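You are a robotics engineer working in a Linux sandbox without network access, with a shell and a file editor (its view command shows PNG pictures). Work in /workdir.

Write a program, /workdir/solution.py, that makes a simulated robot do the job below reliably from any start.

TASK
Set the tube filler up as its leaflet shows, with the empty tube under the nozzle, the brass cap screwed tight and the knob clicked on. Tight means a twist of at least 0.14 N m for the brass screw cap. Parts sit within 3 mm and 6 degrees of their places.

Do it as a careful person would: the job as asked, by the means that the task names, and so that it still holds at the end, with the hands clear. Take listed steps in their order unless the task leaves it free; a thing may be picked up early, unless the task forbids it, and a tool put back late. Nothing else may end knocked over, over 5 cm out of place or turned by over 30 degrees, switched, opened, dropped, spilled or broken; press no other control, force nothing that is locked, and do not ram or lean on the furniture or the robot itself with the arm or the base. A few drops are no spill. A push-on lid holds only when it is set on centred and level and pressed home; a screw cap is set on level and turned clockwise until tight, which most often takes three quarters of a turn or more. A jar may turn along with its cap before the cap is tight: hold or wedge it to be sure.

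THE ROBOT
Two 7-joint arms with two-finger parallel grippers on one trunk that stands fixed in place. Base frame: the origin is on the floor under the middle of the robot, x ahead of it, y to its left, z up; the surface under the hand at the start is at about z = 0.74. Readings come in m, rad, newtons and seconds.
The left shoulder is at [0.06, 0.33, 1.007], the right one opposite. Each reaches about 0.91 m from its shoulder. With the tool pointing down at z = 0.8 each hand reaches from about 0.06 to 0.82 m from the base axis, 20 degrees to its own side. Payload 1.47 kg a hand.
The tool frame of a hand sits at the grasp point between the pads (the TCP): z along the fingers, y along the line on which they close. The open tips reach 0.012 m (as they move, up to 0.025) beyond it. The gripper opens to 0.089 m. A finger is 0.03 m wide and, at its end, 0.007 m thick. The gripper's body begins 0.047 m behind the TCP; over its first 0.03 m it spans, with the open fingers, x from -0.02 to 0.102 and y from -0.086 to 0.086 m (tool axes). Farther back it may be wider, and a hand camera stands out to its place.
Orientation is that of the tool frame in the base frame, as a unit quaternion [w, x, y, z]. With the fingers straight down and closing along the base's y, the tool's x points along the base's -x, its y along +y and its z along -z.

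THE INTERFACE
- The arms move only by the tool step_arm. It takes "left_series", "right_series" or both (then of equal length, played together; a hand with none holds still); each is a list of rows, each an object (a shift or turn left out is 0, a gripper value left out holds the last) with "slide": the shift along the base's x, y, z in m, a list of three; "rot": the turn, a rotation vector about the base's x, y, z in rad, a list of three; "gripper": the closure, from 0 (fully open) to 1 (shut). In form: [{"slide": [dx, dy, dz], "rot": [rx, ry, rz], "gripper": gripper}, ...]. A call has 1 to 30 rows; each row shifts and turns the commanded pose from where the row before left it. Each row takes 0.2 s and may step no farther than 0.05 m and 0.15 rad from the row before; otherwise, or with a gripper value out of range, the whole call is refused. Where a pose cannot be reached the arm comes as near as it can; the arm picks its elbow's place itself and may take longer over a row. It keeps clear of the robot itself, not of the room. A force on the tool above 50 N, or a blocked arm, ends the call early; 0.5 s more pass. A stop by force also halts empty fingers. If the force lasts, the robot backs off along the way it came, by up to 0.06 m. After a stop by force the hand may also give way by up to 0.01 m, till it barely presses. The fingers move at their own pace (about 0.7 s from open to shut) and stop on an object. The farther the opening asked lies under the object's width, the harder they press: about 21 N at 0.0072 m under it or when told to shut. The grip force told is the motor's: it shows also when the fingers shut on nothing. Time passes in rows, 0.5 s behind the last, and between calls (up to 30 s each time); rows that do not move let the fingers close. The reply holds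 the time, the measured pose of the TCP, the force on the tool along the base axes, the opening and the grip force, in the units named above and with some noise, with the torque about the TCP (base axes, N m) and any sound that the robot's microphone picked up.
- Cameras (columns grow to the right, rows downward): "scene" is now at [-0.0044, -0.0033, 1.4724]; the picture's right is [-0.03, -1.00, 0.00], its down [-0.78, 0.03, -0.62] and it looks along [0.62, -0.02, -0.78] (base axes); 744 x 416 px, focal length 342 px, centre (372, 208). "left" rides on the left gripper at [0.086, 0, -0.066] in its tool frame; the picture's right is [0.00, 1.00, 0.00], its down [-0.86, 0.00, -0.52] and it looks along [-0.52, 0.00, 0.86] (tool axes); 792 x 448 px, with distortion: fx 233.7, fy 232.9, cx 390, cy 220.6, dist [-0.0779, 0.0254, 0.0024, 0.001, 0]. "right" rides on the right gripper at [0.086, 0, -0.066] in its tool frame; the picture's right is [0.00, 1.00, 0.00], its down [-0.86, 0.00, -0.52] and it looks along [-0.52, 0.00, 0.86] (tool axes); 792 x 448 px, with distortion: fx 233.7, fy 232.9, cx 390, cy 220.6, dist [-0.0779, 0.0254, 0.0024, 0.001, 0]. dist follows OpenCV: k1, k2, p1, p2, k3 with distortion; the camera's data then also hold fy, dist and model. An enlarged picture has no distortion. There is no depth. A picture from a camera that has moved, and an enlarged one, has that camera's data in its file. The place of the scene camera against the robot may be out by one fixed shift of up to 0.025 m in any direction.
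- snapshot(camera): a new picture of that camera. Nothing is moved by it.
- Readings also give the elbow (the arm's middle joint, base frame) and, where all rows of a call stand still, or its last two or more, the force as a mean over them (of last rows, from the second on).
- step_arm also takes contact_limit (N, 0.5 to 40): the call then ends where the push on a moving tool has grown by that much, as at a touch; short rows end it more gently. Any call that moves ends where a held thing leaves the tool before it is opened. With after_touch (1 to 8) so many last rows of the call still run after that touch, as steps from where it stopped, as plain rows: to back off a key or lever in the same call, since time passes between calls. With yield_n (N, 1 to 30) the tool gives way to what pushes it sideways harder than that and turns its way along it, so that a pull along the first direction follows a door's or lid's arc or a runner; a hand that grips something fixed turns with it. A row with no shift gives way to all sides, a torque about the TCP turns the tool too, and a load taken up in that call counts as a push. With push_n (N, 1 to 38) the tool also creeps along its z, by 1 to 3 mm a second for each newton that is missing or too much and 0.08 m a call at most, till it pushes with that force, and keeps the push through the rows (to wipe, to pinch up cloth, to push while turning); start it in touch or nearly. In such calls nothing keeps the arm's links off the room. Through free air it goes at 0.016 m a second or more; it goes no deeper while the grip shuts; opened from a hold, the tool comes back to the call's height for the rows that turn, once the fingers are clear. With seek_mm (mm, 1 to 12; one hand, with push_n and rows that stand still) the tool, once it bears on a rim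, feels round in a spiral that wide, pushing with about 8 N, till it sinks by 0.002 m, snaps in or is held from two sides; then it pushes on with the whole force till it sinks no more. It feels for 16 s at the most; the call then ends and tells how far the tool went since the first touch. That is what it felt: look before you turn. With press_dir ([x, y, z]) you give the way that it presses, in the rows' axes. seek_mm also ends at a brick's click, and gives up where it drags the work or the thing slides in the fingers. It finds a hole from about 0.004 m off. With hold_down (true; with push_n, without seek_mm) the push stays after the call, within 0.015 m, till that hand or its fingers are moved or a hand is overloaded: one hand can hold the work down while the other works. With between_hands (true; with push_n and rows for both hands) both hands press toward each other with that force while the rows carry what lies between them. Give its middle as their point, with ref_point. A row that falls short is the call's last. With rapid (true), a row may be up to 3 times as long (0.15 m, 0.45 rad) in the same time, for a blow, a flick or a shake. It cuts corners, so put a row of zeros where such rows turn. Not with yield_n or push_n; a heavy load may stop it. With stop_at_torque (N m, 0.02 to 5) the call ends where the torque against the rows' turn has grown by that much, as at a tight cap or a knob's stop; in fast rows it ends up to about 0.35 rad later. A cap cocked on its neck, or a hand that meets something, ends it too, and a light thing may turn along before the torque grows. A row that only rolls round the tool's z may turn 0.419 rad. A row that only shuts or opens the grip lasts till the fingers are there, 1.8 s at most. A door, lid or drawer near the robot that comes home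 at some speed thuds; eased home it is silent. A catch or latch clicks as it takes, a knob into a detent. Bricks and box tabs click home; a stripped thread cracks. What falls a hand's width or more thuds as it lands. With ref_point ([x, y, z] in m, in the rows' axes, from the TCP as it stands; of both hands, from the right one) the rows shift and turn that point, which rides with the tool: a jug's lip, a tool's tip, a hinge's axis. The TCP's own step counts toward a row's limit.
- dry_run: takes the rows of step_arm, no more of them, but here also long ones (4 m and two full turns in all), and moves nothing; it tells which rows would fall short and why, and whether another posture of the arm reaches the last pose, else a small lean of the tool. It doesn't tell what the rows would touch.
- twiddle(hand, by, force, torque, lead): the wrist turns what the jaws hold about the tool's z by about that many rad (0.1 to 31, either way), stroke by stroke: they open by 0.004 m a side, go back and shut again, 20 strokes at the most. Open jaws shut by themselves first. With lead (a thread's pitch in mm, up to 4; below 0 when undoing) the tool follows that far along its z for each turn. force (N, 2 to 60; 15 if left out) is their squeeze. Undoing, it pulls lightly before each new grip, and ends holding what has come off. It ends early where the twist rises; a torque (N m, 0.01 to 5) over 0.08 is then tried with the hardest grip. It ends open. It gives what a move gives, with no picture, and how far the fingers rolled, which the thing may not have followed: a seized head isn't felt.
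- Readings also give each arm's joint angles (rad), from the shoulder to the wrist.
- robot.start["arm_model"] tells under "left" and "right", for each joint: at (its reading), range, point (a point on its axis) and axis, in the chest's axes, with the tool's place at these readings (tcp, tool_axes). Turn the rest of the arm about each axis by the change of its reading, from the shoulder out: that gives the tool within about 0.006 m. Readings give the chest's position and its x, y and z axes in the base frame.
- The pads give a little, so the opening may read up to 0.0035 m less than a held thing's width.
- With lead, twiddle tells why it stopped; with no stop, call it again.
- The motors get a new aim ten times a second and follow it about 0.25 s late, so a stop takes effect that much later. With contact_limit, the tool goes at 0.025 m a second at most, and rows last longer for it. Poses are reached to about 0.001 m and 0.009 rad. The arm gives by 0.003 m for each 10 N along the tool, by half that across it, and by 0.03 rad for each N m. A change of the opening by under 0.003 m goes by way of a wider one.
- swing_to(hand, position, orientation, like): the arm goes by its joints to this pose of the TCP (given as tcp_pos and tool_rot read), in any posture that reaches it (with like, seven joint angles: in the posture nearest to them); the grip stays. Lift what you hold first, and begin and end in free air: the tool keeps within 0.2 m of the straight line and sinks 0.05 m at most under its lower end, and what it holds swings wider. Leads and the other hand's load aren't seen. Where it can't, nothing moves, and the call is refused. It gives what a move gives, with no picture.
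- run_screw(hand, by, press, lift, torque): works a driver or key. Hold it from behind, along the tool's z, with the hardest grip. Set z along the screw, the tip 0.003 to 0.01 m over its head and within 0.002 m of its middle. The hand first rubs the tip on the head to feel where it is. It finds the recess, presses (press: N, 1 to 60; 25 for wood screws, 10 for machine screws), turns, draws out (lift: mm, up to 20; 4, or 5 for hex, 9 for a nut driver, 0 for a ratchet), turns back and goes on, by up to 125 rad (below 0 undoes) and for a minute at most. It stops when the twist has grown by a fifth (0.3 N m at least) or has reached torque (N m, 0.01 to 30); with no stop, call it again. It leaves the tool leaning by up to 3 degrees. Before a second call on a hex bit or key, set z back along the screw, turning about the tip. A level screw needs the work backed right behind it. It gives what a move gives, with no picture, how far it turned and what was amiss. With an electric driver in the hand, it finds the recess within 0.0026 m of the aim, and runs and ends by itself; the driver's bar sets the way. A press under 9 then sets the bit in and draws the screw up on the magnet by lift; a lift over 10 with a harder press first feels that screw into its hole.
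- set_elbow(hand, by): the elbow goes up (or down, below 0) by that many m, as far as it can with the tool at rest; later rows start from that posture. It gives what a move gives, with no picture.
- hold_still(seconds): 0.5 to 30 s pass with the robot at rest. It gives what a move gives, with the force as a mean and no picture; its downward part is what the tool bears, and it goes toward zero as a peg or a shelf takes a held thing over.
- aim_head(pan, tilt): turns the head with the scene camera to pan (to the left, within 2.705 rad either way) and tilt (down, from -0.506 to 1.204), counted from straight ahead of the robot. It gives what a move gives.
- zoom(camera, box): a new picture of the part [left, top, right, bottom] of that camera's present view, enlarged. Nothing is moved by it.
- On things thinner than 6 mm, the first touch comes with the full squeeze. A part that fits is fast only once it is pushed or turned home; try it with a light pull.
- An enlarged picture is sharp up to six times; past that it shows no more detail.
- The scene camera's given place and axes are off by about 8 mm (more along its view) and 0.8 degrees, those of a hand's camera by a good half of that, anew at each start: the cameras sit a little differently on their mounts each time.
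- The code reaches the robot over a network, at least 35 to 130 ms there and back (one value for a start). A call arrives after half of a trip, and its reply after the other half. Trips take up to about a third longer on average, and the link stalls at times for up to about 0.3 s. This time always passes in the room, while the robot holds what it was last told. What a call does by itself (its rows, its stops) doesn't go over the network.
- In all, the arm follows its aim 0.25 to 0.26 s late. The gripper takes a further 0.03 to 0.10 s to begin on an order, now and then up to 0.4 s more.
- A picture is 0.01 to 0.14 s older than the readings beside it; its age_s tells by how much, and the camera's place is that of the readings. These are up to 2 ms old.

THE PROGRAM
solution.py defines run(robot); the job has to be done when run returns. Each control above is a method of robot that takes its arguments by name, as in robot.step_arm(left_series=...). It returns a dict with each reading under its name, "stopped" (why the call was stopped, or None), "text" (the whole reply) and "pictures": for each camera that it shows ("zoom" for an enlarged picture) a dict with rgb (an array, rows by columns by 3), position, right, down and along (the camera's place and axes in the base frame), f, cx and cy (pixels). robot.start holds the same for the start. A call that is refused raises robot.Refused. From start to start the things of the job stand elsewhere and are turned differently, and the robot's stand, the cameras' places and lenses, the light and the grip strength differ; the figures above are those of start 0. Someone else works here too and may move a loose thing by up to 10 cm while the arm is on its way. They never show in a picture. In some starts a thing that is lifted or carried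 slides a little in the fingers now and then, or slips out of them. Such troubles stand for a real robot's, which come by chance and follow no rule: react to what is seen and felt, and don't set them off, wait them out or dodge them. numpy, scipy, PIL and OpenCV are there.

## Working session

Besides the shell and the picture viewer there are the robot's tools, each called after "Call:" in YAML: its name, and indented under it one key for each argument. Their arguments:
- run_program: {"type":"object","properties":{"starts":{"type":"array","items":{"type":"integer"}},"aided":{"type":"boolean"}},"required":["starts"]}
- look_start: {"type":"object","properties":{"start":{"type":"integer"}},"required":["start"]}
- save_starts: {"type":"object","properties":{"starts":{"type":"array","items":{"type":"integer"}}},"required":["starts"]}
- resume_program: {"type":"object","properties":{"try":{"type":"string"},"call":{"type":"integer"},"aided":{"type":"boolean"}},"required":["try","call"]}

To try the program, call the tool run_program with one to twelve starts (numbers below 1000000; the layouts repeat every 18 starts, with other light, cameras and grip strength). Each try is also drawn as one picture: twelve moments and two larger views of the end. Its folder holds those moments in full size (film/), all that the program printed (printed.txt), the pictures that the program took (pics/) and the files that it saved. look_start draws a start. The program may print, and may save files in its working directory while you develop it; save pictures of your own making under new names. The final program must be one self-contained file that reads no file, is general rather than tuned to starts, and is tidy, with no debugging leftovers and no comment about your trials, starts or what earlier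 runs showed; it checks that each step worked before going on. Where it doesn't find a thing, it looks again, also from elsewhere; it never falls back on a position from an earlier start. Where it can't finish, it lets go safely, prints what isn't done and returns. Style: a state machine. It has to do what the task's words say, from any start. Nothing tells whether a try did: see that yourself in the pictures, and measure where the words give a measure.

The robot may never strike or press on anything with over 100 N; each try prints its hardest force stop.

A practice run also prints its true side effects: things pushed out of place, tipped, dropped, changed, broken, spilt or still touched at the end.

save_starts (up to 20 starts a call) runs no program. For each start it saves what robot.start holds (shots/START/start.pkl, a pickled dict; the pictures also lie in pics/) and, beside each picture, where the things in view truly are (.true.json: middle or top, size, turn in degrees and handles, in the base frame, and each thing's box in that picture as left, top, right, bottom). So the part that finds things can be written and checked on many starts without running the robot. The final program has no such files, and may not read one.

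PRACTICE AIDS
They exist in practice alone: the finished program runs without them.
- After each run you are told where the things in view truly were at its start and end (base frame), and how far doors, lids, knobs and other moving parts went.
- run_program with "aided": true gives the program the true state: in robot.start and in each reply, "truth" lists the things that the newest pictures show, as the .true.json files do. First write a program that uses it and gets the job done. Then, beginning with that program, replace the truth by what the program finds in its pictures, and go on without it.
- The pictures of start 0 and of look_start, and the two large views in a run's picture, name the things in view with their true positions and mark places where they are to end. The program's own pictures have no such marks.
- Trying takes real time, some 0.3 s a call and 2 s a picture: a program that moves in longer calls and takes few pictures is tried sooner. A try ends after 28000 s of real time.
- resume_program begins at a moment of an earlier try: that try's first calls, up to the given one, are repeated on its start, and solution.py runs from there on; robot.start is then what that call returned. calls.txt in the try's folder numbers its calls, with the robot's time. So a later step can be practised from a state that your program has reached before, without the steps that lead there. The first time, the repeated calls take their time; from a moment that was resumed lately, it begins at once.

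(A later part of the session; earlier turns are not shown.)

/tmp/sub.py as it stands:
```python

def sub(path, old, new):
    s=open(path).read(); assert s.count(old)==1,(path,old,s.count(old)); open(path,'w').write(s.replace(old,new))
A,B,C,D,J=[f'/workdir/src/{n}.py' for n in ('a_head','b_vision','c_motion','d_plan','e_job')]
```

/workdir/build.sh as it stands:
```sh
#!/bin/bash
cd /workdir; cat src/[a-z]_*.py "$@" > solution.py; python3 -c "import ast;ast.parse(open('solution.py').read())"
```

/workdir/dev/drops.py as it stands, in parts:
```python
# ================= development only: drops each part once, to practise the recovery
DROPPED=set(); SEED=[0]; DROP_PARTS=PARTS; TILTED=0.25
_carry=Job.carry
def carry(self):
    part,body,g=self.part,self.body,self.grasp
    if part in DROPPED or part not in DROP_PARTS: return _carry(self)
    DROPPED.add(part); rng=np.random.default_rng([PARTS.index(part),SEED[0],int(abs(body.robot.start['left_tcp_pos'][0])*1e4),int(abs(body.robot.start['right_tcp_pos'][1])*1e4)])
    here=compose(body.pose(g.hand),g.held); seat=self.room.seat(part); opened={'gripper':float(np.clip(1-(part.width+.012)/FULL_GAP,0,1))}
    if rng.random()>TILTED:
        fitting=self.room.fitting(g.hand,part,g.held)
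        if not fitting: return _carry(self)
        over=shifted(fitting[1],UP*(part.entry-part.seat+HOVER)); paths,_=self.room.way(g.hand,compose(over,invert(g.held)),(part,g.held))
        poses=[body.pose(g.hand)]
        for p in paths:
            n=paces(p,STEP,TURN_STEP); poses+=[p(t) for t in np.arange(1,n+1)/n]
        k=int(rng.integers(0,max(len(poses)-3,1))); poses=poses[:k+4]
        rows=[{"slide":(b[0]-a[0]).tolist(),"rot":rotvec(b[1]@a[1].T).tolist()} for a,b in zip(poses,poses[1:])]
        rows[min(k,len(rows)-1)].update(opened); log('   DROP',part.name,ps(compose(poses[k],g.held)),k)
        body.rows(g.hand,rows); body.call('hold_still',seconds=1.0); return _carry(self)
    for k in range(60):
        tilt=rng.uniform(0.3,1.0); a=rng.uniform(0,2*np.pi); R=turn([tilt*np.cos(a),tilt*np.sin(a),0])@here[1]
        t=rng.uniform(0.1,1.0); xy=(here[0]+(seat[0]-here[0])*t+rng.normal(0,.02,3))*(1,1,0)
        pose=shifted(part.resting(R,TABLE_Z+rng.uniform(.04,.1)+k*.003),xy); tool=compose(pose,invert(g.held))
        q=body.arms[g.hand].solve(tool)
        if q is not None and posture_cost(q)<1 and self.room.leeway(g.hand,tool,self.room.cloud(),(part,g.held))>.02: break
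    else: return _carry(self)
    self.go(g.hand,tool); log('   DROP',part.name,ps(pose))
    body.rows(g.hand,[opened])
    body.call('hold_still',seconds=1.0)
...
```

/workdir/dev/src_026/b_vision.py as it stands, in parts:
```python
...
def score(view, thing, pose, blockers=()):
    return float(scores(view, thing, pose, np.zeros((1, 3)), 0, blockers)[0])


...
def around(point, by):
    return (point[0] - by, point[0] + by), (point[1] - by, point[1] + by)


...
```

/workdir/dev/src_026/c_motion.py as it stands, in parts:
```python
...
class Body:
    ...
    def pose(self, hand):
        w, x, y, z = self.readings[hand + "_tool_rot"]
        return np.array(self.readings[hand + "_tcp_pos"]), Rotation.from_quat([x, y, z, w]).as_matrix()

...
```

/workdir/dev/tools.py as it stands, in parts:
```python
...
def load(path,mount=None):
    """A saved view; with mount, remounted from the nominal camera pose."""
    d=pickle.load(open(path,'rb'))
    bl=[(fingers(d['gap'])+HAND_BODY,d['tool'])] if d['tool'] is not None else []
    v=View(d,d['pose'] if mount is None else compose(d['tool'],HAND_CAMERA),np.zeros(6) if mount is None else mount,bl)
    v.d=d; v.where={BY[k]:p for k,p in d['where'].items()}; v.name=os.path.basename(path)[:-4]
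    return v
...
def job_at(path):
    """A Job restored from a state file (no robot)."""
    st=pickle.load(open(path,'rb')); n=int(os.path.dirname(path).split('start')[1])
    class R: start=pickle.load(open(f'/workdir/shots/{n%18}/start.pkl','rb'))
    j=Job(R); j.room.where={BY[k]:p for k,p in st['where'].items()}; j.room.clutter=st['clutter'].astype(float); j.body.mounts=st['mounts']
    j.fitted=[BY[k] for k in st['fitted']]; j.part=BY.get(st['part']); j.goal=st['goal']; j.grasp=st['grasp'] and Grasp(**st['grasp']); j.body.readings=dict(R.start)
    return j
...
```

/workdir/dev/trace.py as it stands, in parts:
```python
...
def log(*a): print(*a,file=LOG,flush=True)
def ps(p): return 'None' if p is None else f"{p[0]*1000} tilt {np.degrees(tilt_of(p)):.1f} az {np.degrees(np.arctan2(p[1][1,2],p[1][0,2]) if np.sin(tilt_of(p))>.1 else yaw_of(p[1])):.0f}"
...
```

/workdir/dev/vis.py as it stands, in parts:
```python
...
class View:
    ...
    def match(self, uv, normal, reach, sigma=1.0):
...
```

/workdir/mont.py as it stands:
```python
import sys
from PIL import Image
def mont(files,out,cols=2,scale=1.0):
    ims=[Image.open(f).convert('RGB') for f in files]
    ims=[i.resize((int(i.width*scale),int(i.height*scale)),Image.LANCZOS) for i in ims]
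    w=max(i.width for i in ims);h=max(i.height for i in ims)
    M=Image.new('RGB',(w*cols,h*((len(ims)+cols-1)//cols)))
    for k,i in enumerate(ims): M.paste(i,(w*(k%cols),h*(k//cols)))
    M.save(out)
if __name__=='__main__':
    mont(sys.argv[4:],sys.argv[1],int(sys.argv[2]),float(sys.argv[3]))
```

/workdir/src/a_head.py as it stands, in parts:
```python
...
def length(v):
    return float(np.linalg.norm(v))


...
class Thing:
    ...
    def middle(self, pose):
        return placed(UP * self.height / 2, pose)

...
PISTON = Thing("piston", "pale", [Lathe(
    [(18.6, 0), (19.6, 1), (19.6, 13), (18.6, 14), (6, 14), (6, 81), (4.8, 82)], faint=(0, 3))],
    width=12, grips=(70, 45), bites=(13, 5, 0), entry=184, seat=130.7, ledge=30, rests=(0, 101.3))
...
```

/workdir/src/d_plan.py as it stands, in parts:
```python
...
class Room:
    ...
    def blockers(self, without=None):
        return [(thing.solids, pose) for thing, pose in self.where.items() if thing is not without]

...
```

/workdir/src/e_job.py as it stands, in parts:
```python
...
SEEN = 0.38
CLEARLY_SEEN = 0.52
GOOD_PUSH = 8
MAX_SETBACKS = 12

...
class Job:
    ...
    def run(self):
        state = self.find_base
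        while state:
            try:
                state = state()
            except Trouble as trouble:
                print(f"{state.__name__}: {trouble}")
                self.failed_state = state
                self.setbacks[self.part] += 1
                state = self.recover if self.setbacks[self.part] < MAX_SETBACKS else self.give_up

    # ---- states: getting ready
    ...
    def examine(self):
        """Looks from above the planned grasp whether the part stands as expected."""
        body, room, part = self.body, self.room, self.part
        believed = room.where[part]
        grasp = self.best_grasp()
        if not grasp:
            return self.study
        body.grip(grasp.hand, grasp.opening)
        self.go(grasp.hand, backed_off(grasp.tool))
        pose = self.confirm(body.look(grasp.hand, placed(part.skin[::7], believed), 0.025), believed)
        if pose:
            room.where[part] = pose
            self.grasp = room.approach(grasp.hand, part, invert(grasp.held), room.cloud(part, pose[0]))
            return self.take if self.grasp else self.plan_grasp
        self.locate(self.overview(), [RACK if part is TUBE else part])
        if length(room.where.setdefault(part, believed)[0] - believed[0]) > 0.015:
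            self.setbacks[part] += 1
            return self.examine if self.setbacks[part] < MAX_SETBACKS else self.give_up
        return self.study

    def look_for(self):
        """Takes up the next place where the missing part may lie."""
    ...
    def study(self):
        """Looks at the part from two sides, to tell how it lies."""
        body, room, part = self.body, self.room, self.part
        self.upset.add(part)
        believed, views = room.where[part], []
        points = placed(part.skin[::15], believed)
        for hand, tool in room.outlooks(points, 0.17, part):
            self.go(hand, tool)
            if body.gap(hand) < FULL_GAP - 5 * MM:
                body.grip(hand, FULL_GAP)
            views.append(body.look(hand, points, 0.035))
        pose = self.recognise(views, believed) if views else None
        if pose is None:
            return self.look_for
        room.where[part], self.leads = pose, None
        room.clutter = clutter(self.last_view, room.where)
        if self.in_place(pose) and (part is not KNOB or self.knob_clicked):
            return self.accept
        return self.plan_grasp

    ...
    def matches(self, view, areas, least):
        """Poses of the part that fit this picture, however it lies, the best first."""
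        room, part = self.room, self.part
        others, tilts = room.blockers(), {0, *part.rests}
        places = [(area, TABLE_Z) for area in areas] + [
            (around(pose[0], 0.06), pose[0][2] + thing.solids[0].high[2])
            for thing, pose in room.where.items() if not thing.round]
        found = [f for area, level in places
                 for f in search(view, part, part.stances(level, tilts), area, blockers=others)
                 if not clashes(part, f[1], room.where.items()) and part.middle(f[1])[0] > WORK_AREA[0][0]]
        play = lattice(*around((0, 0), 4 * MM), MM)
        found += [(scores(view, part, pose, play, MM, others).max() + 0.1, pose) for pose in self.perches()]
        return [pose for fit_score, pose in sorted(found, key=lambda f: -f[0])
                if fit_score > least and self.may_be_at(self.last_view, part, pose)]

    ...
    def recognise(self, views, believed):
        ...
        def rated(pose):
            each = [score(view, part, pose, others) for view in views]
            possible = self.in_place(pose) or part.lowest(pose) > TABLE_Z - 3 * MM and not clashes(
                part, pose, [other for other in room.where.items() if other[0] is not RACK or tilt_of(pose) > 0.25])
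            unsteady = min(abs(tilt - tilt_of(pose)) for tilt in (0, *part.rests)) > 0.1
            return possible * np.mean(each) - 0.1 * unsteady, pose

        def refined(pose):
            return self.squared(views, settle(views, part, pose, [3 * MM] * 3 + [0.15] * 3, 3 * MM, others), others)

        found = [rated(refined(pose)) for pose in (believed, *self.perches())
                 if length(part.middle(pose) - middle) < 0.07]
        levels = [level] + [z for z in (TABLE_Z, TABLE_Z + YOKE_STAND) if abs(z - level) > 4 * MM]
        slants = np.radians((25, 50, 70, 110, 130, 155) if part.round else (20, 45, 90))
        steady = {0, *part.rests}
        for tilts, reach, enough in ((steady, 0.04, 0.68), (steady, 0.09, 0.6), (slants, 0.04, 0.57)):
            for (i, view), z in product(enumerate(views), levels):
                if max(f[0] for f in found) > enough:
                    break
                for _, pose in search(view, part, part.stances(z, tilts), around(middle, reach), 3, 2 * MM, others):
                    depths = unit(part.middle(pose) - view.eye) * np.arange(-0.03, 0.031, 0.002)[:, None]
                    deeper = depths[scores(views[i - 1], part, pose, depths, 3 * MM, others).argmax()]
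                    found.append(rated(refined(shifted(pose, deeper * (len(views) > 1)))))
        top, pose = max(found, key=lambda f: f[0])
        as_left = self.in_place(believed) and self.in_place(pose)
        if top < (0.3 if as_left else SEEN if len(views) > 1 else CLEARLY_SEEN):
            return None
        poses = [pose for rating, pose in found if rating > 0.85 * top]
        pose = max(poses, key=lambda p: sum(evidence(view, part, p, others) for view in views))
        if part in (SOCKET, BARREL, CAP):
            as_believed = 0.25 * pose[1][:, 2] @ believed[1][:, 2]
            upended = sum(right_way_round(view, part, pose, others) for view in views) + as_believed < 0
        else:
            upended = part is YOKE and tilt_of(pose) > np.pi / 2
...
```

```bash
cd /workdir && grep -H '^   recognise' runs/0{19,2}*/log.txt | grep -v 'None None' | python3 -c "
import sys,re
R=[]
for l in sys.stdin:
    m=re.match(r'runs/(.*)/log.txt:   recognise \[(.*?)\] \[(.*?)\] (.*) believed',l); s=[float(x) for x in m.group(3).split(',')]
    R.append(((sum(s)/len(s)+min(s))/2,m.group(1),m.group(2),s,m.group(4)))
print(len(R))
for r in sorted(R)[:24]: print('%.2f'%r[0],*r[1:])
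"; grep -v '^      #' runs/026_start40/log.txt | sed -n '262,335p' | cut -c1-220 | grep -v -E '== (choose|survey|recover|look_for|study)'
```

```text
197
0.19 020_start28 'v073', 'v074' [0.68, 0.02] [ 823.32 -161.85  819.25] tilt 129.5 az 45
0.25 026_start40 'v093', 'v094' [0.67, 0.11] [549.85 175.59 767.36] tilt 53.4 az -90
0.34 020_start27 'v035', 'v036' [0.53, 0.28] [547.06 147.51 752.72] tilt 94.0 az -92
0.35 020_start27 'v050', 'v051' [0.51, 0.3] [547.1  147.35 752.61] tilt 93.9 az -92
0.35 026_start40 'v097', 'v098' [0.54, 0.29] [559.41 174.45 760.46] tilt 46.8 az 0
0.36 023_start28 'v017', 'v018' [0.69, 0.25] [512.9   61.32 750.  ] tilt 90.0 az -2
0.37 020_start27 'v032', 'v033' [0.52, 0.32] [547.11 147.35 752.9 ] tilt 93.9 az -92
0.38 020_start27 'v047', 'v048' [0.54, 0.33] [547.1  147.36 752.64] tilt 93.9 az -92
0.39 026_start35 'v109' [0.39] [ 674.17 -587.92  744.89] tilt 28.5 az -106
0.40 020_start27 'v053', 'v054' [0.51, 0.36] [546.98 147.24 752.89] tilt 94.1 az -92
0.40 020_start30 'v058', 'v059' [0.53, 0.36] [517.69  55.44 750.  ] tilt 90.0 az 81
0.41 025_start32 'v117', 'v118' [0.33, 0.64] [590.24 -93.74 749.5 ] tilt 59.7 az -18
0.41 020_start27 'v044', 'v045' [0.39, 0.46] [550.46 146.67 750.  ] tilt 90.0 az -95
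0.41 026_start35 'v050' [0.41] [ 662.79 -642.03  812.9 ] tilt 130.6 az 80
0.41 022_start27 'v001', 'v002' [0.56, 0.36] [549.73 147.02 750.  ] tilt 90.0 az -95
0.42 020_start30 'v049', 'v050' [0.38, 0.52] [517.35  54.17 750.  ] tilt 90.0 az 81
0.42 020_start27 'v041', 'v042' [0.45, 0.41] [549.47 146.68 750.  ] tilt 90.0 az -95
0.42 020_start27 'v029', 'v030' [0.48, 0.4] [549.65 146.51 750.  ] tilt 90.0 az -95
0.43 020_start28 'v024', 'v025' [0.47, 0.42] [586.64 359.76 756.  ] tilt 90.0 az -105
0.45 020_start27 'v056', 'v057' [0.48, 0.44] [549.7  146.84 750.  ] tilt 90.0 az -95
0.45 026_start38 'v135', 'v136' [0.41, 0.58] [421.36  68.39 767.8 ] tilt 90.0 az -120
0.46 020_start30 'v031', 'v032' [0.54, 0.43] [517.31  55.16 750.  ] tilt 90.0 az 81
0.46 023_start28 'v019', 'v020' [0.66, 0.39] [517.79  59.46 750.  ] tilt 90.0 az -0
0.46 020_start30 'v034', 'v035' [0.44, 0.53] [517.13  54.41 750.  ] tilt 90.0 az 81
   DROP piston [541.01 -23.48 963.39] tilt 1.0 az -1 11
   changes [array([735., -18.,   0.]), array([639., -61.,   0.]), array([ 728., -575.,    0.]), array([ 539., -188.,    0.])]
   matches v117 [('[720.38 -21.18 761.77] tilt 101.3 az 59', 0.4), ('[733.55 -22.01 740.  ] tilt 0.0 az 0', 0.38), ('[596.84 -20.88 856.  ] tilt 0.0 az 0', 0.36), ('[714.82 -24.73 740.  ] tilt 0.0 az 0', 0.33)]
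   recognise ['v118', 'v119'] None None believed [720.38 -21.18 761.77] tilt 101.3 az 59
   recognise ['v120', 'v121'] None None believed [733.55 -22.01 740.  ] tilt 0.0 az 0
   recognise ['v122', 'v123'] None None believed [639.31 -61.26 740.  ] tilt 0.0 az 0
   recognise ['v124', 'v125'] None None believed [ 727.7  -574.84  740.  ] tilt 0.0 az 0
   recognise ['v126', 'v127'] None None believed [596.84 -20.88 856.  ] tilt 0.0 az 0
   matches v128 []
   matches v129 []
   matches v130 []
   matches v131 []
   matches v132 []
   matches v133 []
   matches v134 []
   matches v135 []
   matches v136 []
   matches v137 []
   matches v138 []
   matches v139 []
   matches v140 []
   matches v141 []
   matches v142 []
   matches v143 []
   matches v144 []
   matches v145 []
   matches v146 []
!! TROUBLE the piston is nowhere to be seen
   changes [array([ 709., -168.,    0.]), array([ 540., -189.,    0.])]
   matches v148 [('[ 731.7  -179.08  761.77] tilt 101.3 az 152', 0.41), ('[ 667.85 -149.27  740.  ] tilt 0.0 az 0', 0.35), ('[ 720.67 -193.23  761.77] tilt 101.3 az 135', 0.34), ('[571.86   4.33 877.77] tilt 101.3 az 60'
   recognise ['v149', 'v150'] [0.59, 0.73] [ 731.72 -180.01  761.77] tilt 101.3 az 148 believed [ 731.7  -179.08  761.77] tilt 101.3 az 152
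== plan_grasp piston #895 t=2466.0 cpu=781
== take piston #895 t=2466.0 cpu=789
   reached piston right kind ('right', np.float64(-1.77), np.float64(0.07), np.float64(0.005), 0, 0) lean 0.00 yaw 2.59 merit 17.6 [ 731.14 -180.35  761.77] tilt 101.3 az 149 0.77 held [68.64 -0.    6.35]
== carry piston #906 t=2498.0 cpu=789
== put_aside piston #906 t=2498.0 cpu=789
   sight v152 0.6 held [68.88  0.49  5.81] slid [0.01 0.64 0.18] pose [ 614.55 -200.23  791.75] tilt 101.6 az 150 stack [0. 0. 0.]
   recognise ['v153', 'v154'] [0.5, 0.55] [ 614.16 -200.33  761.77] tilt 101.3 az 150 believed [ 613.75 -200.73  761.75] tilt 101.6 az 150
== plan_grasp piston #922 t=2526.5 cpu=822
== take piston #922 t=2526.5 cpu=823
   reached piston right kind ('right', np.float64(-0.72), np.float64(0.07), np.float64(0.0), -0.008, 0) lean 1.05 yaw 2.61 merit -16.3 [ 613.95 -200.56  761.77] tilt 101.3 az 150 0.66 held [38.05  0.   77.78]
== carry piston #934 t=2579.2 cpu=824
   sight v156 0.6 held [36.17  0.14 80.02] slid [-2.12  0.56  2.42] pose [533.74   3.79 940.14] tilt 0.6 az 75 stack [-0.09 -0.64 -0.  ]
== insert piston #939 t=2588.8 cpu=824
   lower True height 0.3 [-0.41  0.97]
== release piston #943 t=2597.8 cpu=824
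   placed v157 True 0.53 [-0.58 -0.39 -0.02] tilt 0.2
== accept piston #947 t=2602.2 cpu=824
== examine brass screw cap #952 t=2613.5 cpu=824
   confirm v159 0.81 [ 385.95 -118.76  740.  ] tilt 0.0 az 0 believed [ 384.94 -119.45  740.  ] tilt 0.0 az 0
== take brass screw cap #958 t=2626.6 cpu=825
   reached brass screw cap left kind () lean 0.00 yaw 0.79 merit 14.7 [ 385.87 -118.6   740.  ] tilt 0.0 az 0 0.71 held [ 0.   0.  24.5]
```

```bash
cd /workdir && python3 mont.py /tmp/m.png 3 0.66 runs/026_start40/v11[7-9]*.jpg runs/026_start40/v12[0-3]*.jpg runs/026_start40/v14[89]*.jpg; grep -n 'DROP piston' -A400 runs/026_start40/log.txt | grep -E 'heard|stopped' | cut -c1-250 | head
```

```text
783-      #742 1987.2 step_arm r n30  [634.6 -55.7 972.1] F [0.9, -0.7, 0.1] gap 0.0888 0.1 q [ 0.5  1.2 -0.3  1.4  2. ] ['heard: thud']
938-      #912 2506.6 step_arm r n12 {'contact_limit': 3} [ 554.5 -165.6  767.6] F [-0.4, -0.6, -0.7] gap 0.0116 24.1 q [ 0.   2.  -0.   0.6  0.9] ['stopped in row 10 (right hand): the force on the tool changed by as much as was asked; the']
966-      #941 2592.6 step_arm r n9 {'contact_limit': 5} [ 528.1  -25.1 1006.2] F [-0.2, -0.6, 0.1] gap 0.012 23.7 q [0.1 2.1 0.9 0.7 1.7] ['stopped in row 5 (right hand): the force on the tool changed by as much as was asked; the ']
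968-      #943 2597.8 step_arm r n11 {'contact_limit': 7} [527.8 -23.8 955.2] F [-0.1, 0.2, -0.1] gap 0.0114 24.2 q [0.1 2.2 1.  0.6 1.6] ['stopped in row 11 (right hand): the force on the tool changed by as much as was asked; the']
1039-      #1008 2721.0 step_arm l n8 {'contact_limit': 5} [533.3  -0.6 942.4] F [0.8, -0.5, 0.9] gap 0.0552 23.3 q [ 0.5  1.6 -0.2  1.2 -1.1] ['stopped in row 7 (left hand): the force on the tool changed by as much as was asked; the c']
1068-   twiddle keys [('stopped', None), ('clock', 2795.3), ('fingers rolled', 4.992), ('strokes', 3)]
1070-   twiddle keys [('stopped', None), ('clock', 2814.2), ('fingers rolled', 4.992), ('strokes', 3)]
1071-      #1033 2837.9 twiddle r n0 {'by': 5.0} [533.3  -0.6 939.4] F [-0.7, 0.0, 0.9] gap 0.0703 0.1 q [ 0.3  1.6 -0.1  1.1  0.6] ['fingers rolled: 2.531', 'strokes: 3', 'stopped: the twist at the wrist rose to the torque asked for']
1072-   twiddle keys [('stopped', 'the twist at the wrist rose to the torque asked for'), ('clock', 2837.9), ('fingers rolled', 2.531), ('strokes', 3)]
1073-      #1034 2849.5 twiddle r n0 {'by': 5.0} [533.6  -0.6 939.5] F [0.1, -0.3, 0.8] gap 0.0703 0.0 q [ 0.3  1.6 -0.1  1.1  0.7] ['fingers rolled: 0.035', 'strokes: 2', 'stopped: the twist at the wrist rose to the torque asked for']
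```

View /tmp/m.png

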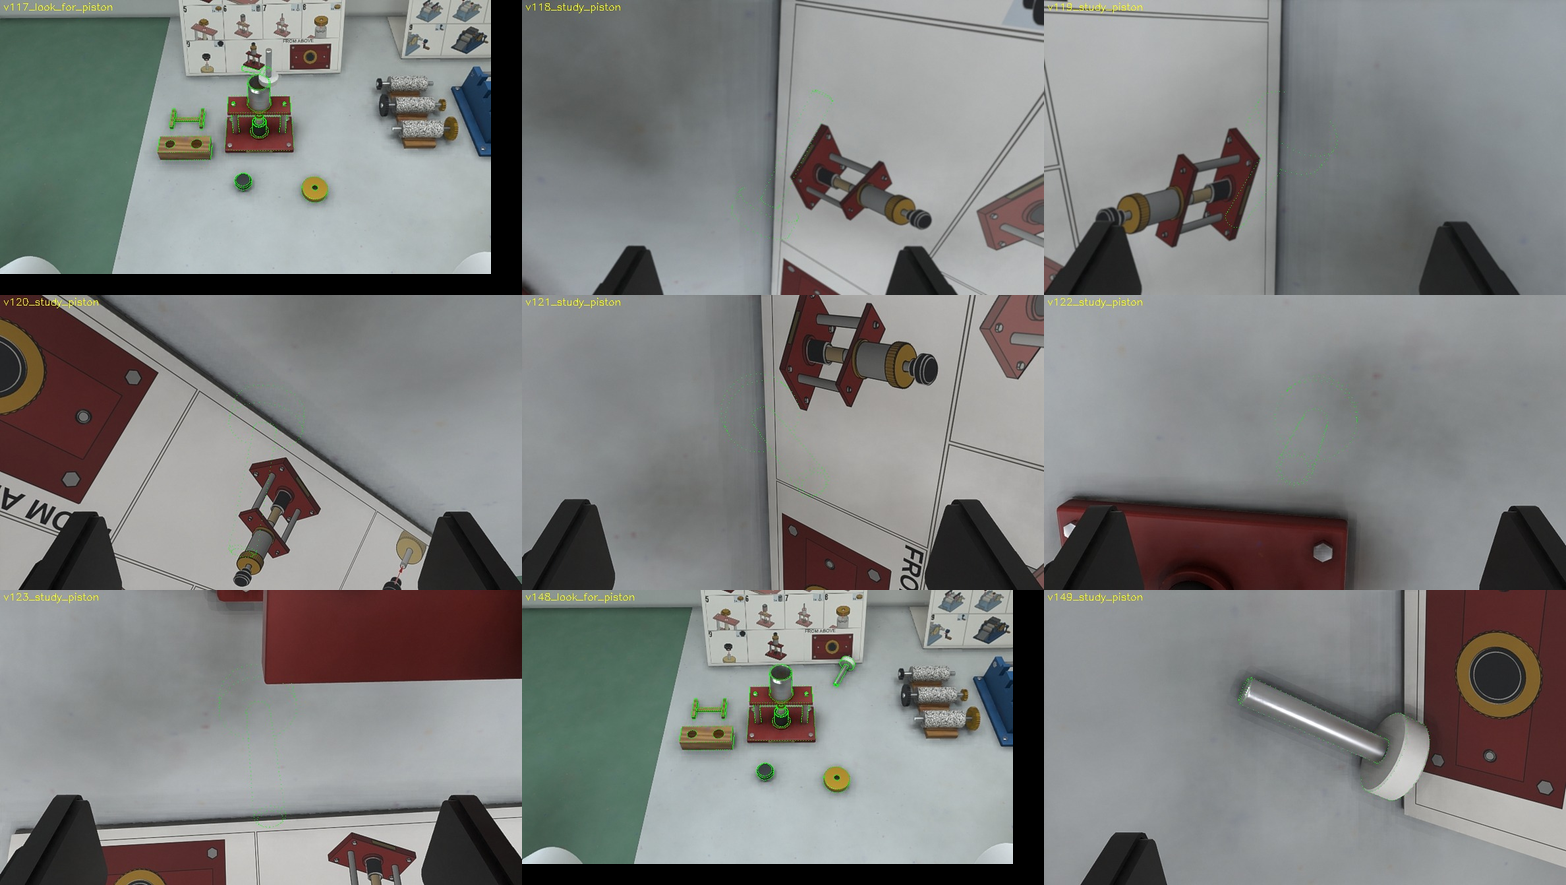

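```bash
cd /workdir && export PYTHONPATH=$PYTHONPATH:/workdir && cat > /tmp/e4.py <<'EOF'
exec(open('/tmp/sub.py').read())
sub(J,"            return possible * np.mean(each) - 0.1 * unsteady, pose\n","            return possible * (np.mean(each) + min(each)) / 2 - 0.08 * unsteady, pose\n")
sub(J,"((steady, 0.04, 0.68), (steady, 0.09, 0.6), (slants, 0.04, 0.57))","((steady, 0.04, 0.65), (steady, 0.09, 0.57), (slants, 0.04, 0.55))")
sub(J,"if top < (0.3 if as_left else SEEN if len(views) > 1 else CLEARLY_SEEN):","if top < (0.27 if as_left else 0.35 if len(views) > 1 else CLEARLY_SEEN):")
sub(J,"for thing, pose in room.where.items() if not thing.round]","for thing, pose in room.where.items() if not thing.round or thing in self.fitted[-1:]]")
sub(J,'''        room.where[part], self.leads = pose, None
''','''        room.where[part] = pose
        if length(part.middle(pose) - part.middle(believed)) > 0.05 and self.may_retry():
            return self.study
        self.leads = None
''')
sub(J,'''            self.setbacks[part] += 1
            return self.examine if self.setbacks[part] < MAX_SETBACKS else self.give_up
''','''            return self.examine if self.may_retry() else self.give_up
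''')
sub(J,'''        self.setbacks[part] += 1
        if part is not self.in_the_way and self.setbacks[part] < MAX_SETBACKS:
''','''        if self.may_retry() and part is not self.in_the_way:
''')
sub(J,'''        self.setbacks[part] += 1
        return self.study if self.setbacks[part] < MAX_SETBACKS else self.give_up
''','''        return self.study if self.may_retry() else self.give_up
''')
sub(J,'''                self.setbacks[self.part] += 1
                state = self.recover if self.setbacks[self.part] < MAX_SETBACKS else self.give_up
''','''                state = self.recover if self.may_retry() else self.give_up

    def may_retry(self):
        """Counts a setback with the present part; tells whether to go on."""
        self.setbacks[self.part] += 1
        return self.setbacks[self.part] < MAX_SETBACKS
''')
sub(J,"MAX_SETBACKS = 12","MAX_SETBACKS = 18")
EOF
python3 /tmp/e4.py; cat > /tmp/a2.py <<'EOF'
from dev.tools import *
run='runs/026_start40'
f=[x for x in sorted(glob.glob(run+'/state_*look_for.pkl')) if pickle.load(open(x,'rb'))['part']=='piston'][0]
j=job_at(f); j.room.where.pop(PISTON,None)
v=load(glob.glob(run+'/v117_*.pkl')[0]); j.last_view=v; t=time.time()
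for q in j.matches(v,[around((.735,-.018),.05)],.25)[:5]: print(ps(q),score(v,PISTON,q,j.room.blockers()))
print(time.time()-t)
EOF
python3 /tmp/a2.py
```

```text
[537.3 -19.3 924. ] tilt 0.0 az 0 0.7408379057248715
[522.4 -19.2 945.8] tilt 101.3 az -1 0.487000540207902
[624.  -20.7 945.8] tilt 101.3 az 179 0.4385376206327029
[550.4 224.7 773.8] tilt 101.3 az -88 0.43193497873876235
[720.3 -20.9 761.8] tilt 101.3 az 59 0.4100934228501134
3.2949130535125732
```

```bash
cd /workdir && export PYTHONPATH=$PYTHONPATH:/workdir && python3 - <<'EOF'
exec(open('/tmp/sub.py').read())
sub(J,"(around(pose[0], 0.06), pose[0][2] + thing.solids[0].high[2])","(around(pose[0], min(thing.radius + 0.005, 0.07)), pose[0][2] + thing.solids[0].high[2])")
sub('dev/drops.py',"k=int(rng.integers(0,max(len(poses)-3,1)))","k=int(rng.integers(0,max(len(poses)-1,1)))")
sub('dev/drops.py',"SEED=[0]","SEED=[1]")
EOF
python3 dev/way_test.py 0 5 2>&1 | tail -22 | cut -c1-200; ./build.sh dev/trace.py dev/drops.py; cp -r src dev/src_027
```

```text
0 cket m24 f8 (30|26|30) tube m27 f8 (30|25|30) yoke m24 f8 (30|25|30) zzle m23 f2 (30|30|30) rrel m23 f8 (30|30|30) ston m27 f4 (30|30|30)  cap m19 f6 (30|30|30) [30|30] [30|30] knob m25 f8 (30|30|30
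5 cket m25 f8 (30|23|30) tube m27 f8 (30|25|30) yoke m24 f8 (30|25|30) zzle m23 f2 (30|30|30) rrel m25 f8 (30|30|30) ston m27 f4 (30|30|30)  cap m19 f6 (30|30|30) [30|30] [30|30] knob m24 f8 (30|30|30
```

Call:
run_program:
  starts: [41,42,43,44,45,46]

```text
start 41: the program ran to its end; ended at 2658 s after 1124 calls; force stops 0; side effects: none; picture: runs/027_start41/film.png
truly, at the start (base frame, m): tube socket middle [0.441, -0.054, 0.761], turned 140.0 degrees; empty paint tube middle [0.489, 0.202, 0.785], turned -90.0 degrees; yoke middle [0.584, 0.178, 0.756], turned -90.0 degrees; brass nozzle middle [0.686, 0.13, 0.76], turned 64.0 degrees; steel barrel middle [0.653, -0.114, 0.771], turned 170.0 degrees; piston middle [0.368, -0.12, 0.781], turned 91.0 degrees; brass screw cap middle [0.533, -0.178, 0.747], turned 64.0 degrees; palm knob middle [0.436, 0.077, 0.752], turned -81.0 degrees; brass-gear roll middle [0.527, -0.38, 0.774], turned -90.0 degrees; two-gear roll middle [0.599, -0.375, 0.774], turned -90.0 degrees; black-gear roll middle [0.671, -0.372, 0.774], turned -90.0 degrees
truly, at the end (base frame, m): tube socket middle [0.535, 0.0, 0.775], turned 157.0 degrees; empty paint tube middle [0.534, 0.0, 0.8], turned -178.0 degrees; yoke middle [0.535, 0.0, 0.852], turned -90.0 degrees; brass nozzle middle [0.534, 0.0, 0.85], turned 102.0 degrees; steel barrel middle [0.534, 0.0, 0.893], turned -13.0 degrees; piston middle [0.534, 0.0, 0.912], turned -75.0 degrees; brass screw cap middle [0.534, 0.0, 0.921], turned 66.0 degrees; palm knob middle [0.411, -0.179, 0.752], turned -88.0 degrees; brass-gear roll middle [0.527, -0.38, 0.774], turned -90.0 degrees; two-gear roll middle [0.599, -0.375, 0.774], turned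 -90.0 degrees; bearing comb middle [0.549, -0.74, 0.759], turned -90.0 degrees
carry: the tube socket slipped out of the right hand
take: the tube socket is not between the fingers
carry: the empty tube slipped out of the left hand
carry: the yoke slipped out of the left hand
carry: the brass nozzle slipped out of the left hand
carry: the steel barrel slipped out of the right hand
carry: the piston slipped out of the right hand
carry: the brass screw cap slipped out of the right hand
carry: the palm knob slipped out of the left hand
Not done: fitting the palm knob

start 42: the program ran to its end; ended at 1908 s after 739 calls; force stops 0; side effects: none; picture: runs/027_start42/film.png
truly, at the start (base frame, m): tube socket middle [0.724, 0.066, 0.761], turned -47.0 degrees; empty paint tube middle [0.539, 0.152, 0.785], turned -90.0 degrees; yoke middle [0.634, 0.128, 0.756], turned -90.0 degrees; brass nozzle middle [0.42, -0.019, 0.76], turned -166.0 degrees; steel barrel middle [0.42, -0.132, 0.771], turned 119.0 degrees; piston middle [0.639, -0.249, 0.781], turned -172.0 degrees; brass screw cap middle [0.711, -0.069, 0.747], turned 138.0 degrees; palm knob middle [0.495, 0.022, 0.752], turned 80.0 degrees; brass-gear roll middle [0.577, -0.43, 0.774], turned -90.0 degrees; two-gear roll middle [0.649, -0.425, 0.774], turned -90.0 degrees
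truly, at the end (base frame, m): tube socket middle [0.584, -0.05, 0.775], turned -85.0 degrees; empty paint tube middle [0.583, -0.05, 0.8], turned -1.0 degrees; yoke middle [0.584, -0.05, 0.852], turned -90.0 degrees; brass nozzle middle [0.584, -0.05, 0.85], turned 142.0 degrees; steel barrel middle [0.584, -0.05, 0.893], turned 86.0 degrees; piston middle [0.501, 0.33, 0.754], turned -36.0 degrees; brass screw cap middle [0.711, -0.069, 0.747], turned 138.0 degrees; palm knob middle [0.494, 0.019, 0.752], turned 81.0 degrees; brass-gear roll middle [0.577, -0.43, 0.774], turned -90.0 degrees
carry: the tube socket slipped out of the left hand
carry: the empty tube slipped out of the left hand
carry: the yoke slipped out of the left hand
carry: the brass nozzle slipped out of the left hand
carry: the steel barrel slipped out of the left hand
carry: the piston slipped out of the right hand
take: the aim is out of the left hand's reach
take: the aim is out of the left hand's reach
take: the aim is out of the left hand's reach
take: the aim is out of the left hand's reach
take: the aim is out of the left hand's reach
take: the aim is out of the left hand's reach
take: the aim is out of the left hand's reach
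take: the aim is out of the left hand's reach
take: the aim is out of the left hand's reach
take: the aim is out of the left hand's reach
take: the aim is out of the left hand's reach
take: the aim is out of the left hand's reach
take: the aim is out of the left hand's reach
take: the aim is out of the left hand's reach
Not done: fitting the piston, fitting the brass screw cap, fitting the palm knob, tightening the cap

start 43: the program ran to its end; ended at 1967 s after 809 calls; force stops 0; side effects: tf nozzle was dropped, not set down; tf piston was dropped, not set down; tf gland was dropped, not set down; picture: runs/027_start43/film.png
truly, at the start (base frame, m): tube socket middle [0.413, 0.114, 0.761], turned -170.0 degrees; empty paint tube middle [0.489, 0.202, 0.785], turned -90.0 degrees; yoke middle [0.584, 0.178, 0.756], turned -90.0 degrees; brass nozzle middle [0.626, 0.029, 0.76], turned 140.0 degrees; steel barrel middle [0.542, -0.217, 0.771], turned 46.0 degrees; piston middle [0.445, -0.169, 0.781], turned -86.0 degrees; brass screw cap middle [0.622, -0.091, 0.747], turned -11.0 degrees; palm knob middle [0.373, -0.017, 0.752], turned -125.0 degrees; leaflet middle [0.805, 0.087, 0.873], turned -93.0 degrees
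truly, at the end (base frame, m): tube socket middle [0.534, 0.0, 0.775], turned -162.0 degrees; empty paint tube middle [0.533, 0.001, 0.8], turned -158.0 degrees; yoke middle [0.534, 0.001, 0.852], turned -90.0 degrees; brass nozzle middle [0.534, 0.001, 0.85], turned 131.0 degrees; steel barrel middle [0.534, 0.001, 0.893], turned 72.0 degrees; piston middle [0.535, 0.001, 0.912], turned 44.0 degrees; brass screw cap middle [0.534, 0.001, 0.921], turned -39.0 degrees; palm knob middle [0.535, 0.001, 0.953], turned -56.0 degrees; brass-gear roll middle [0.527, -0.38, 0.774], turned -90.0 degrees; two-gear roll middle [0.599, -0.375, 0.774], turned -90.0 degrees; bearing comb middle [0.549, -0.74, 0.759], turned -90.0 degrees
carry: the tube socket slipped out of the right hand
carry: the empty tube slipped out of the left hand
take: the empty tube is not between the fingers
carry: the yoke slipped out of the left hand
carry: the brass nozzle slipped out of the left hand
carry: the steel barrel slipped out of the right hand
carry: the piston slipped out of the right hand
carry: the brass screw cap slipped out of the right hand
carry: the palm knob slipped out of the left hand
Done: all parts are fitted, the cap is tight and the knob is clicked on.

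start 44: the program ran to its end; ended at 1316 s after 598 calls; force stops 0; side effects: none; picture: runs/027_start44/film.png
truly, at the start (base frame, m): tube socket middle [0.7, 0.242, 0.761], turned 21.0 degrees; empty paint tube middle [0.539, 0.152, 0.785], turned -90.0 degrees; yoke middle [0.634, 0.128, 0.756], turned -90.0 degrees; brass nozzle middle [0.378, -0.108, 0.76], turned 78.0 degrees; steel barrel middle [0.661, -0.285, 0.771], turned -134.0 degrees; piston middle [0.688, -0.087, 0.781], turned -65.0 degrees; brass screw cap middle [0.432, -0.004, 0.747], turned -170.0 degrees; palm knob middle [0.754, -0.115, 0.752], turned -109.0 degrees; brass-gear roll middle [0.577, -0.43, 0.774], turned -90.0 degrees; two-gear roll middle [0.649, -0.425, 0.774], turned -90.0 degrees
truly, at the end (base frame, m): tube socket middle [0.584, -0.05, 0.775], turned 91.0 degrees; empty paint tube middle [0.585, -0.05, 0.8], turned -57.0 degrees; yoke middle [0.584, -0.049, 0.852], turned -90.0 degrees; brass nozzle middle [0.584, -0.049, 0.85], turned 45.0 degrees; steel barrel middle [0.584, -0.048, 0.893], turned -145.0 degrees; piston middle [0.585, -0.049, 0.912], turned -57.0 degrees; brass screw cap middle [0.584, -0.048, 0.922], turned 145.0 degrees; palm knob middle [0.585, -0.049, 0.953], turned -112.0 degrees; brass-gear roll middle [0.577, -0.43, 0.774], turned -90.0 degrees
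carry: the tube socket slipped out of the left hand
carry: the empty tube slipped out of the left hand
carry: the yoke slipped out of the left hand
carry: the brass nozzle slipped out of the left hand
carry: the steel barrel slipped out of the right hand
carry: the piston slipped out of the right hand
carry: the brass screw cap slipped out of the left hand
carry: the palm knob slipped out of the right hand
Done: all parts are fitted, the cap is tight and the knob is clicked on.

start 45: the program ran to its end; ended at 2548 s after 854 calls; force stops 0; side effects: none; picture: runs/027_start45/film.png
truly, at the start (base frame, m): tube socket middle [0.611, 0.235, 0.761], turned 87.0 degrees; empty paint tube middle [0.489, 0.152, 0.785], turned -90.0 degrees; yoke middle [0.584, 0.128, 0.756], turned -90.0 degrees; brass nozzle middle [0.677, 0.019, 0.76], turned -51.0 degrees; steel barrel middle [0.45, -0.183, 0.771], turned 7.0 degrees; piston middle [0.659, -0.111, 0.781], turned 2.0 degrees; brass screw cap middle [0.445, 0.005, 0.747], turned -83.0 degrees; palm knob middle [0.355, -0.239, 0.752], turned 30.0 degrees; brass-gear roll middle [0.527, -0.43, 0.774], turned -90.0 degrees; two-gear roll middle [0.599, -0.425, 0.774], turned -90.0 degrees
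truly, at the end (base frame, m): tube socket middle [0.534, -0.05, 0.775], turned 104.0 degrees; empty paint tube middle [0.533, -0.05, 0.8], turned -156.0 degrees; yoke middle [0.534, -0.05, 0.852], turned -90.0 degrees; brass nozzle middle [0.534, -0.051, 0.85], turned -94.0 degrees; steel barrel middle [0.534, -0.051, 0.893], turned 54.0 degrees; piston middle [0.534, -0.051, 0.912], turned -11.0 degrees; brass screw cap middle [0.534, -0.051, 0.922], turned -112.0 degrees; palm knob middle [0.534, -0.051, 0.953], turned 67.0 degrees; brass-gear roll middle [0.527, -0.43, 0.774], turned -90.0 degrees; two-gear roll middle [0.599, -0.425, 0.774], turned -90.0 degrees
carry: the tube socket slipped out of the left hand
carry: the empty tube slipped out of the left hand
carry: the yoke slipped out of the left hand
carry: the brass nozzle slipped out of the left hand
carry: the steel barrel slipped out of the right hand
carry: the piston slipped out of the right hand
look_for: the piston is nowhere to be seen
look_for: the piston is nowhere to be seen
carry: the brass screw cap slipped out of the right hand
carry: the palm knob slipped out of the left hand
Done: all parts are fitted, the cap is tight and the knob is clicked on.

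start 46: the program ran to its end; ended at 3149 s after 1181 calls; force stops 0; side effects: none; picture: runs/027_start46/film.png
truly, at the start (base frame, m): tube socket middle [0.661, 0.092, 0.761], turned -138.0 degrees; empty paint tube middle [0.489, 0.152, 0.785], turned -90.0 degrees; yoke middle [0.584, 0.128, 0.756], turned -90.0 degrees; brass nozzle middle [0.452, 0.254, 0.76], turned -28.0 degrees; steel barrel middle [0.425, 0.093, 0.771], turned -132.0 degrees; piston middle [0.407, -0.073, 0.781], turned -126.0 degrees; brass screw cap middle [0.466, -0.291, 0.747], turned -164.0 degrees; palm knob middle [0.677, -0.068, 0.752], turned -157.0 degrees
truly, at the end (base frame, m): tube socket middle [0.534, -0.049, 0.775], turned -140.0 degrees; empty paint tube middle [0.533, -0.049, 0.8], turned -142.0 degrees; yoke middle [0.535, -0.05, 0.852], turned -90.0 degrees; brass nozzle middle [0.535, -0.051, 0.85], turned -117.0 degrees; steel barrel middle [0.535, -0.051, 0.893], turned -155.0 degrees; piston middle [0.47, 0.329, 0.754], turned -129.0 degrees; brass screw cap middle [0.466, -0.291, 0.747], turned -164.0 degrees; brass-gear roll middle [0.527, -0.43, 0.774], turned -90.0 degrees; two-gear roll middle [0.599, -0.425, 0.774], turned -90.0 degrees
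d out of the left hand
take: the brass nozzle is not between the fingers
take: the brass nozzle is not between the fingers
take: the brass nozzle is not between the fingers
take: the brass nozzle is not between the fingers
take: the brass nozzle is not between the fingers
take: the brass nozzle is not between the fingers
take: the brass nozzle is not between the fingers
carry: the steel barrel slipped out of the right hand
carry: the piston slipped out of the right hand
take: the right hand was stopped in row 9 (right hand): the arm was blocked; the commanded pose is now the measured one
take: the right hand was stopped in row 9 (right hand): the arm was blocked; the commanded pose is now the measured one
take: the right hand was stopped in row 9 (right hand): the arm was blocked; the commanded pose is now the measured one
take: the right hand was stopped in row 9 (right hand): the arm was blocked; the commanded pose is now the measured one
take: the right hand was stopped in row 9 (right hand): the arm was blocked (forearm on something outside); the commanded pose is now the measured one
take: the right hand was stopped in row 9 (right hand): the arm was blocked; the commanded pose is now the measured one
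take: the right hand was stopped in row 9 (right hand): the arm was blocked (forearm on something outside); the commanded pose is now the measured one
take: the right hand was stopped in row 9 (right hand): the arm was blocked; the commanded pose is now the measured one
take: the right hand was stopped in row 9 (right hand): the arm was blocked; the commanded pose is now the measured one
take: the right hand was stopped in row 9 (right hand): the arm was blocked; the commanded pose is now the measured one
take: the right hand was stopped in row 9 (right hand): the arm was blocked; the commanded pose is now the measured one
take: the right hand was stopped in row 9 (right hand): the arm was blocked; the commanded pose is now the measured one
take: the right hand was stopped in row 9 (right hand): the arm was blocked (forearm on something outside); the commanded pose is now the measured one
take: the right hand was stopped in row 9 (right hand): the arm was blocked; the commanded pose is now the measured one
take: the right hand was stopped in row 9 (right hand): the arm was blocked (forearm on something outside); the commanded pose is now the measured one
Not done: fitting the piston, fitting the brass screw cap, fitting the palm knob, tightening the cap
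```

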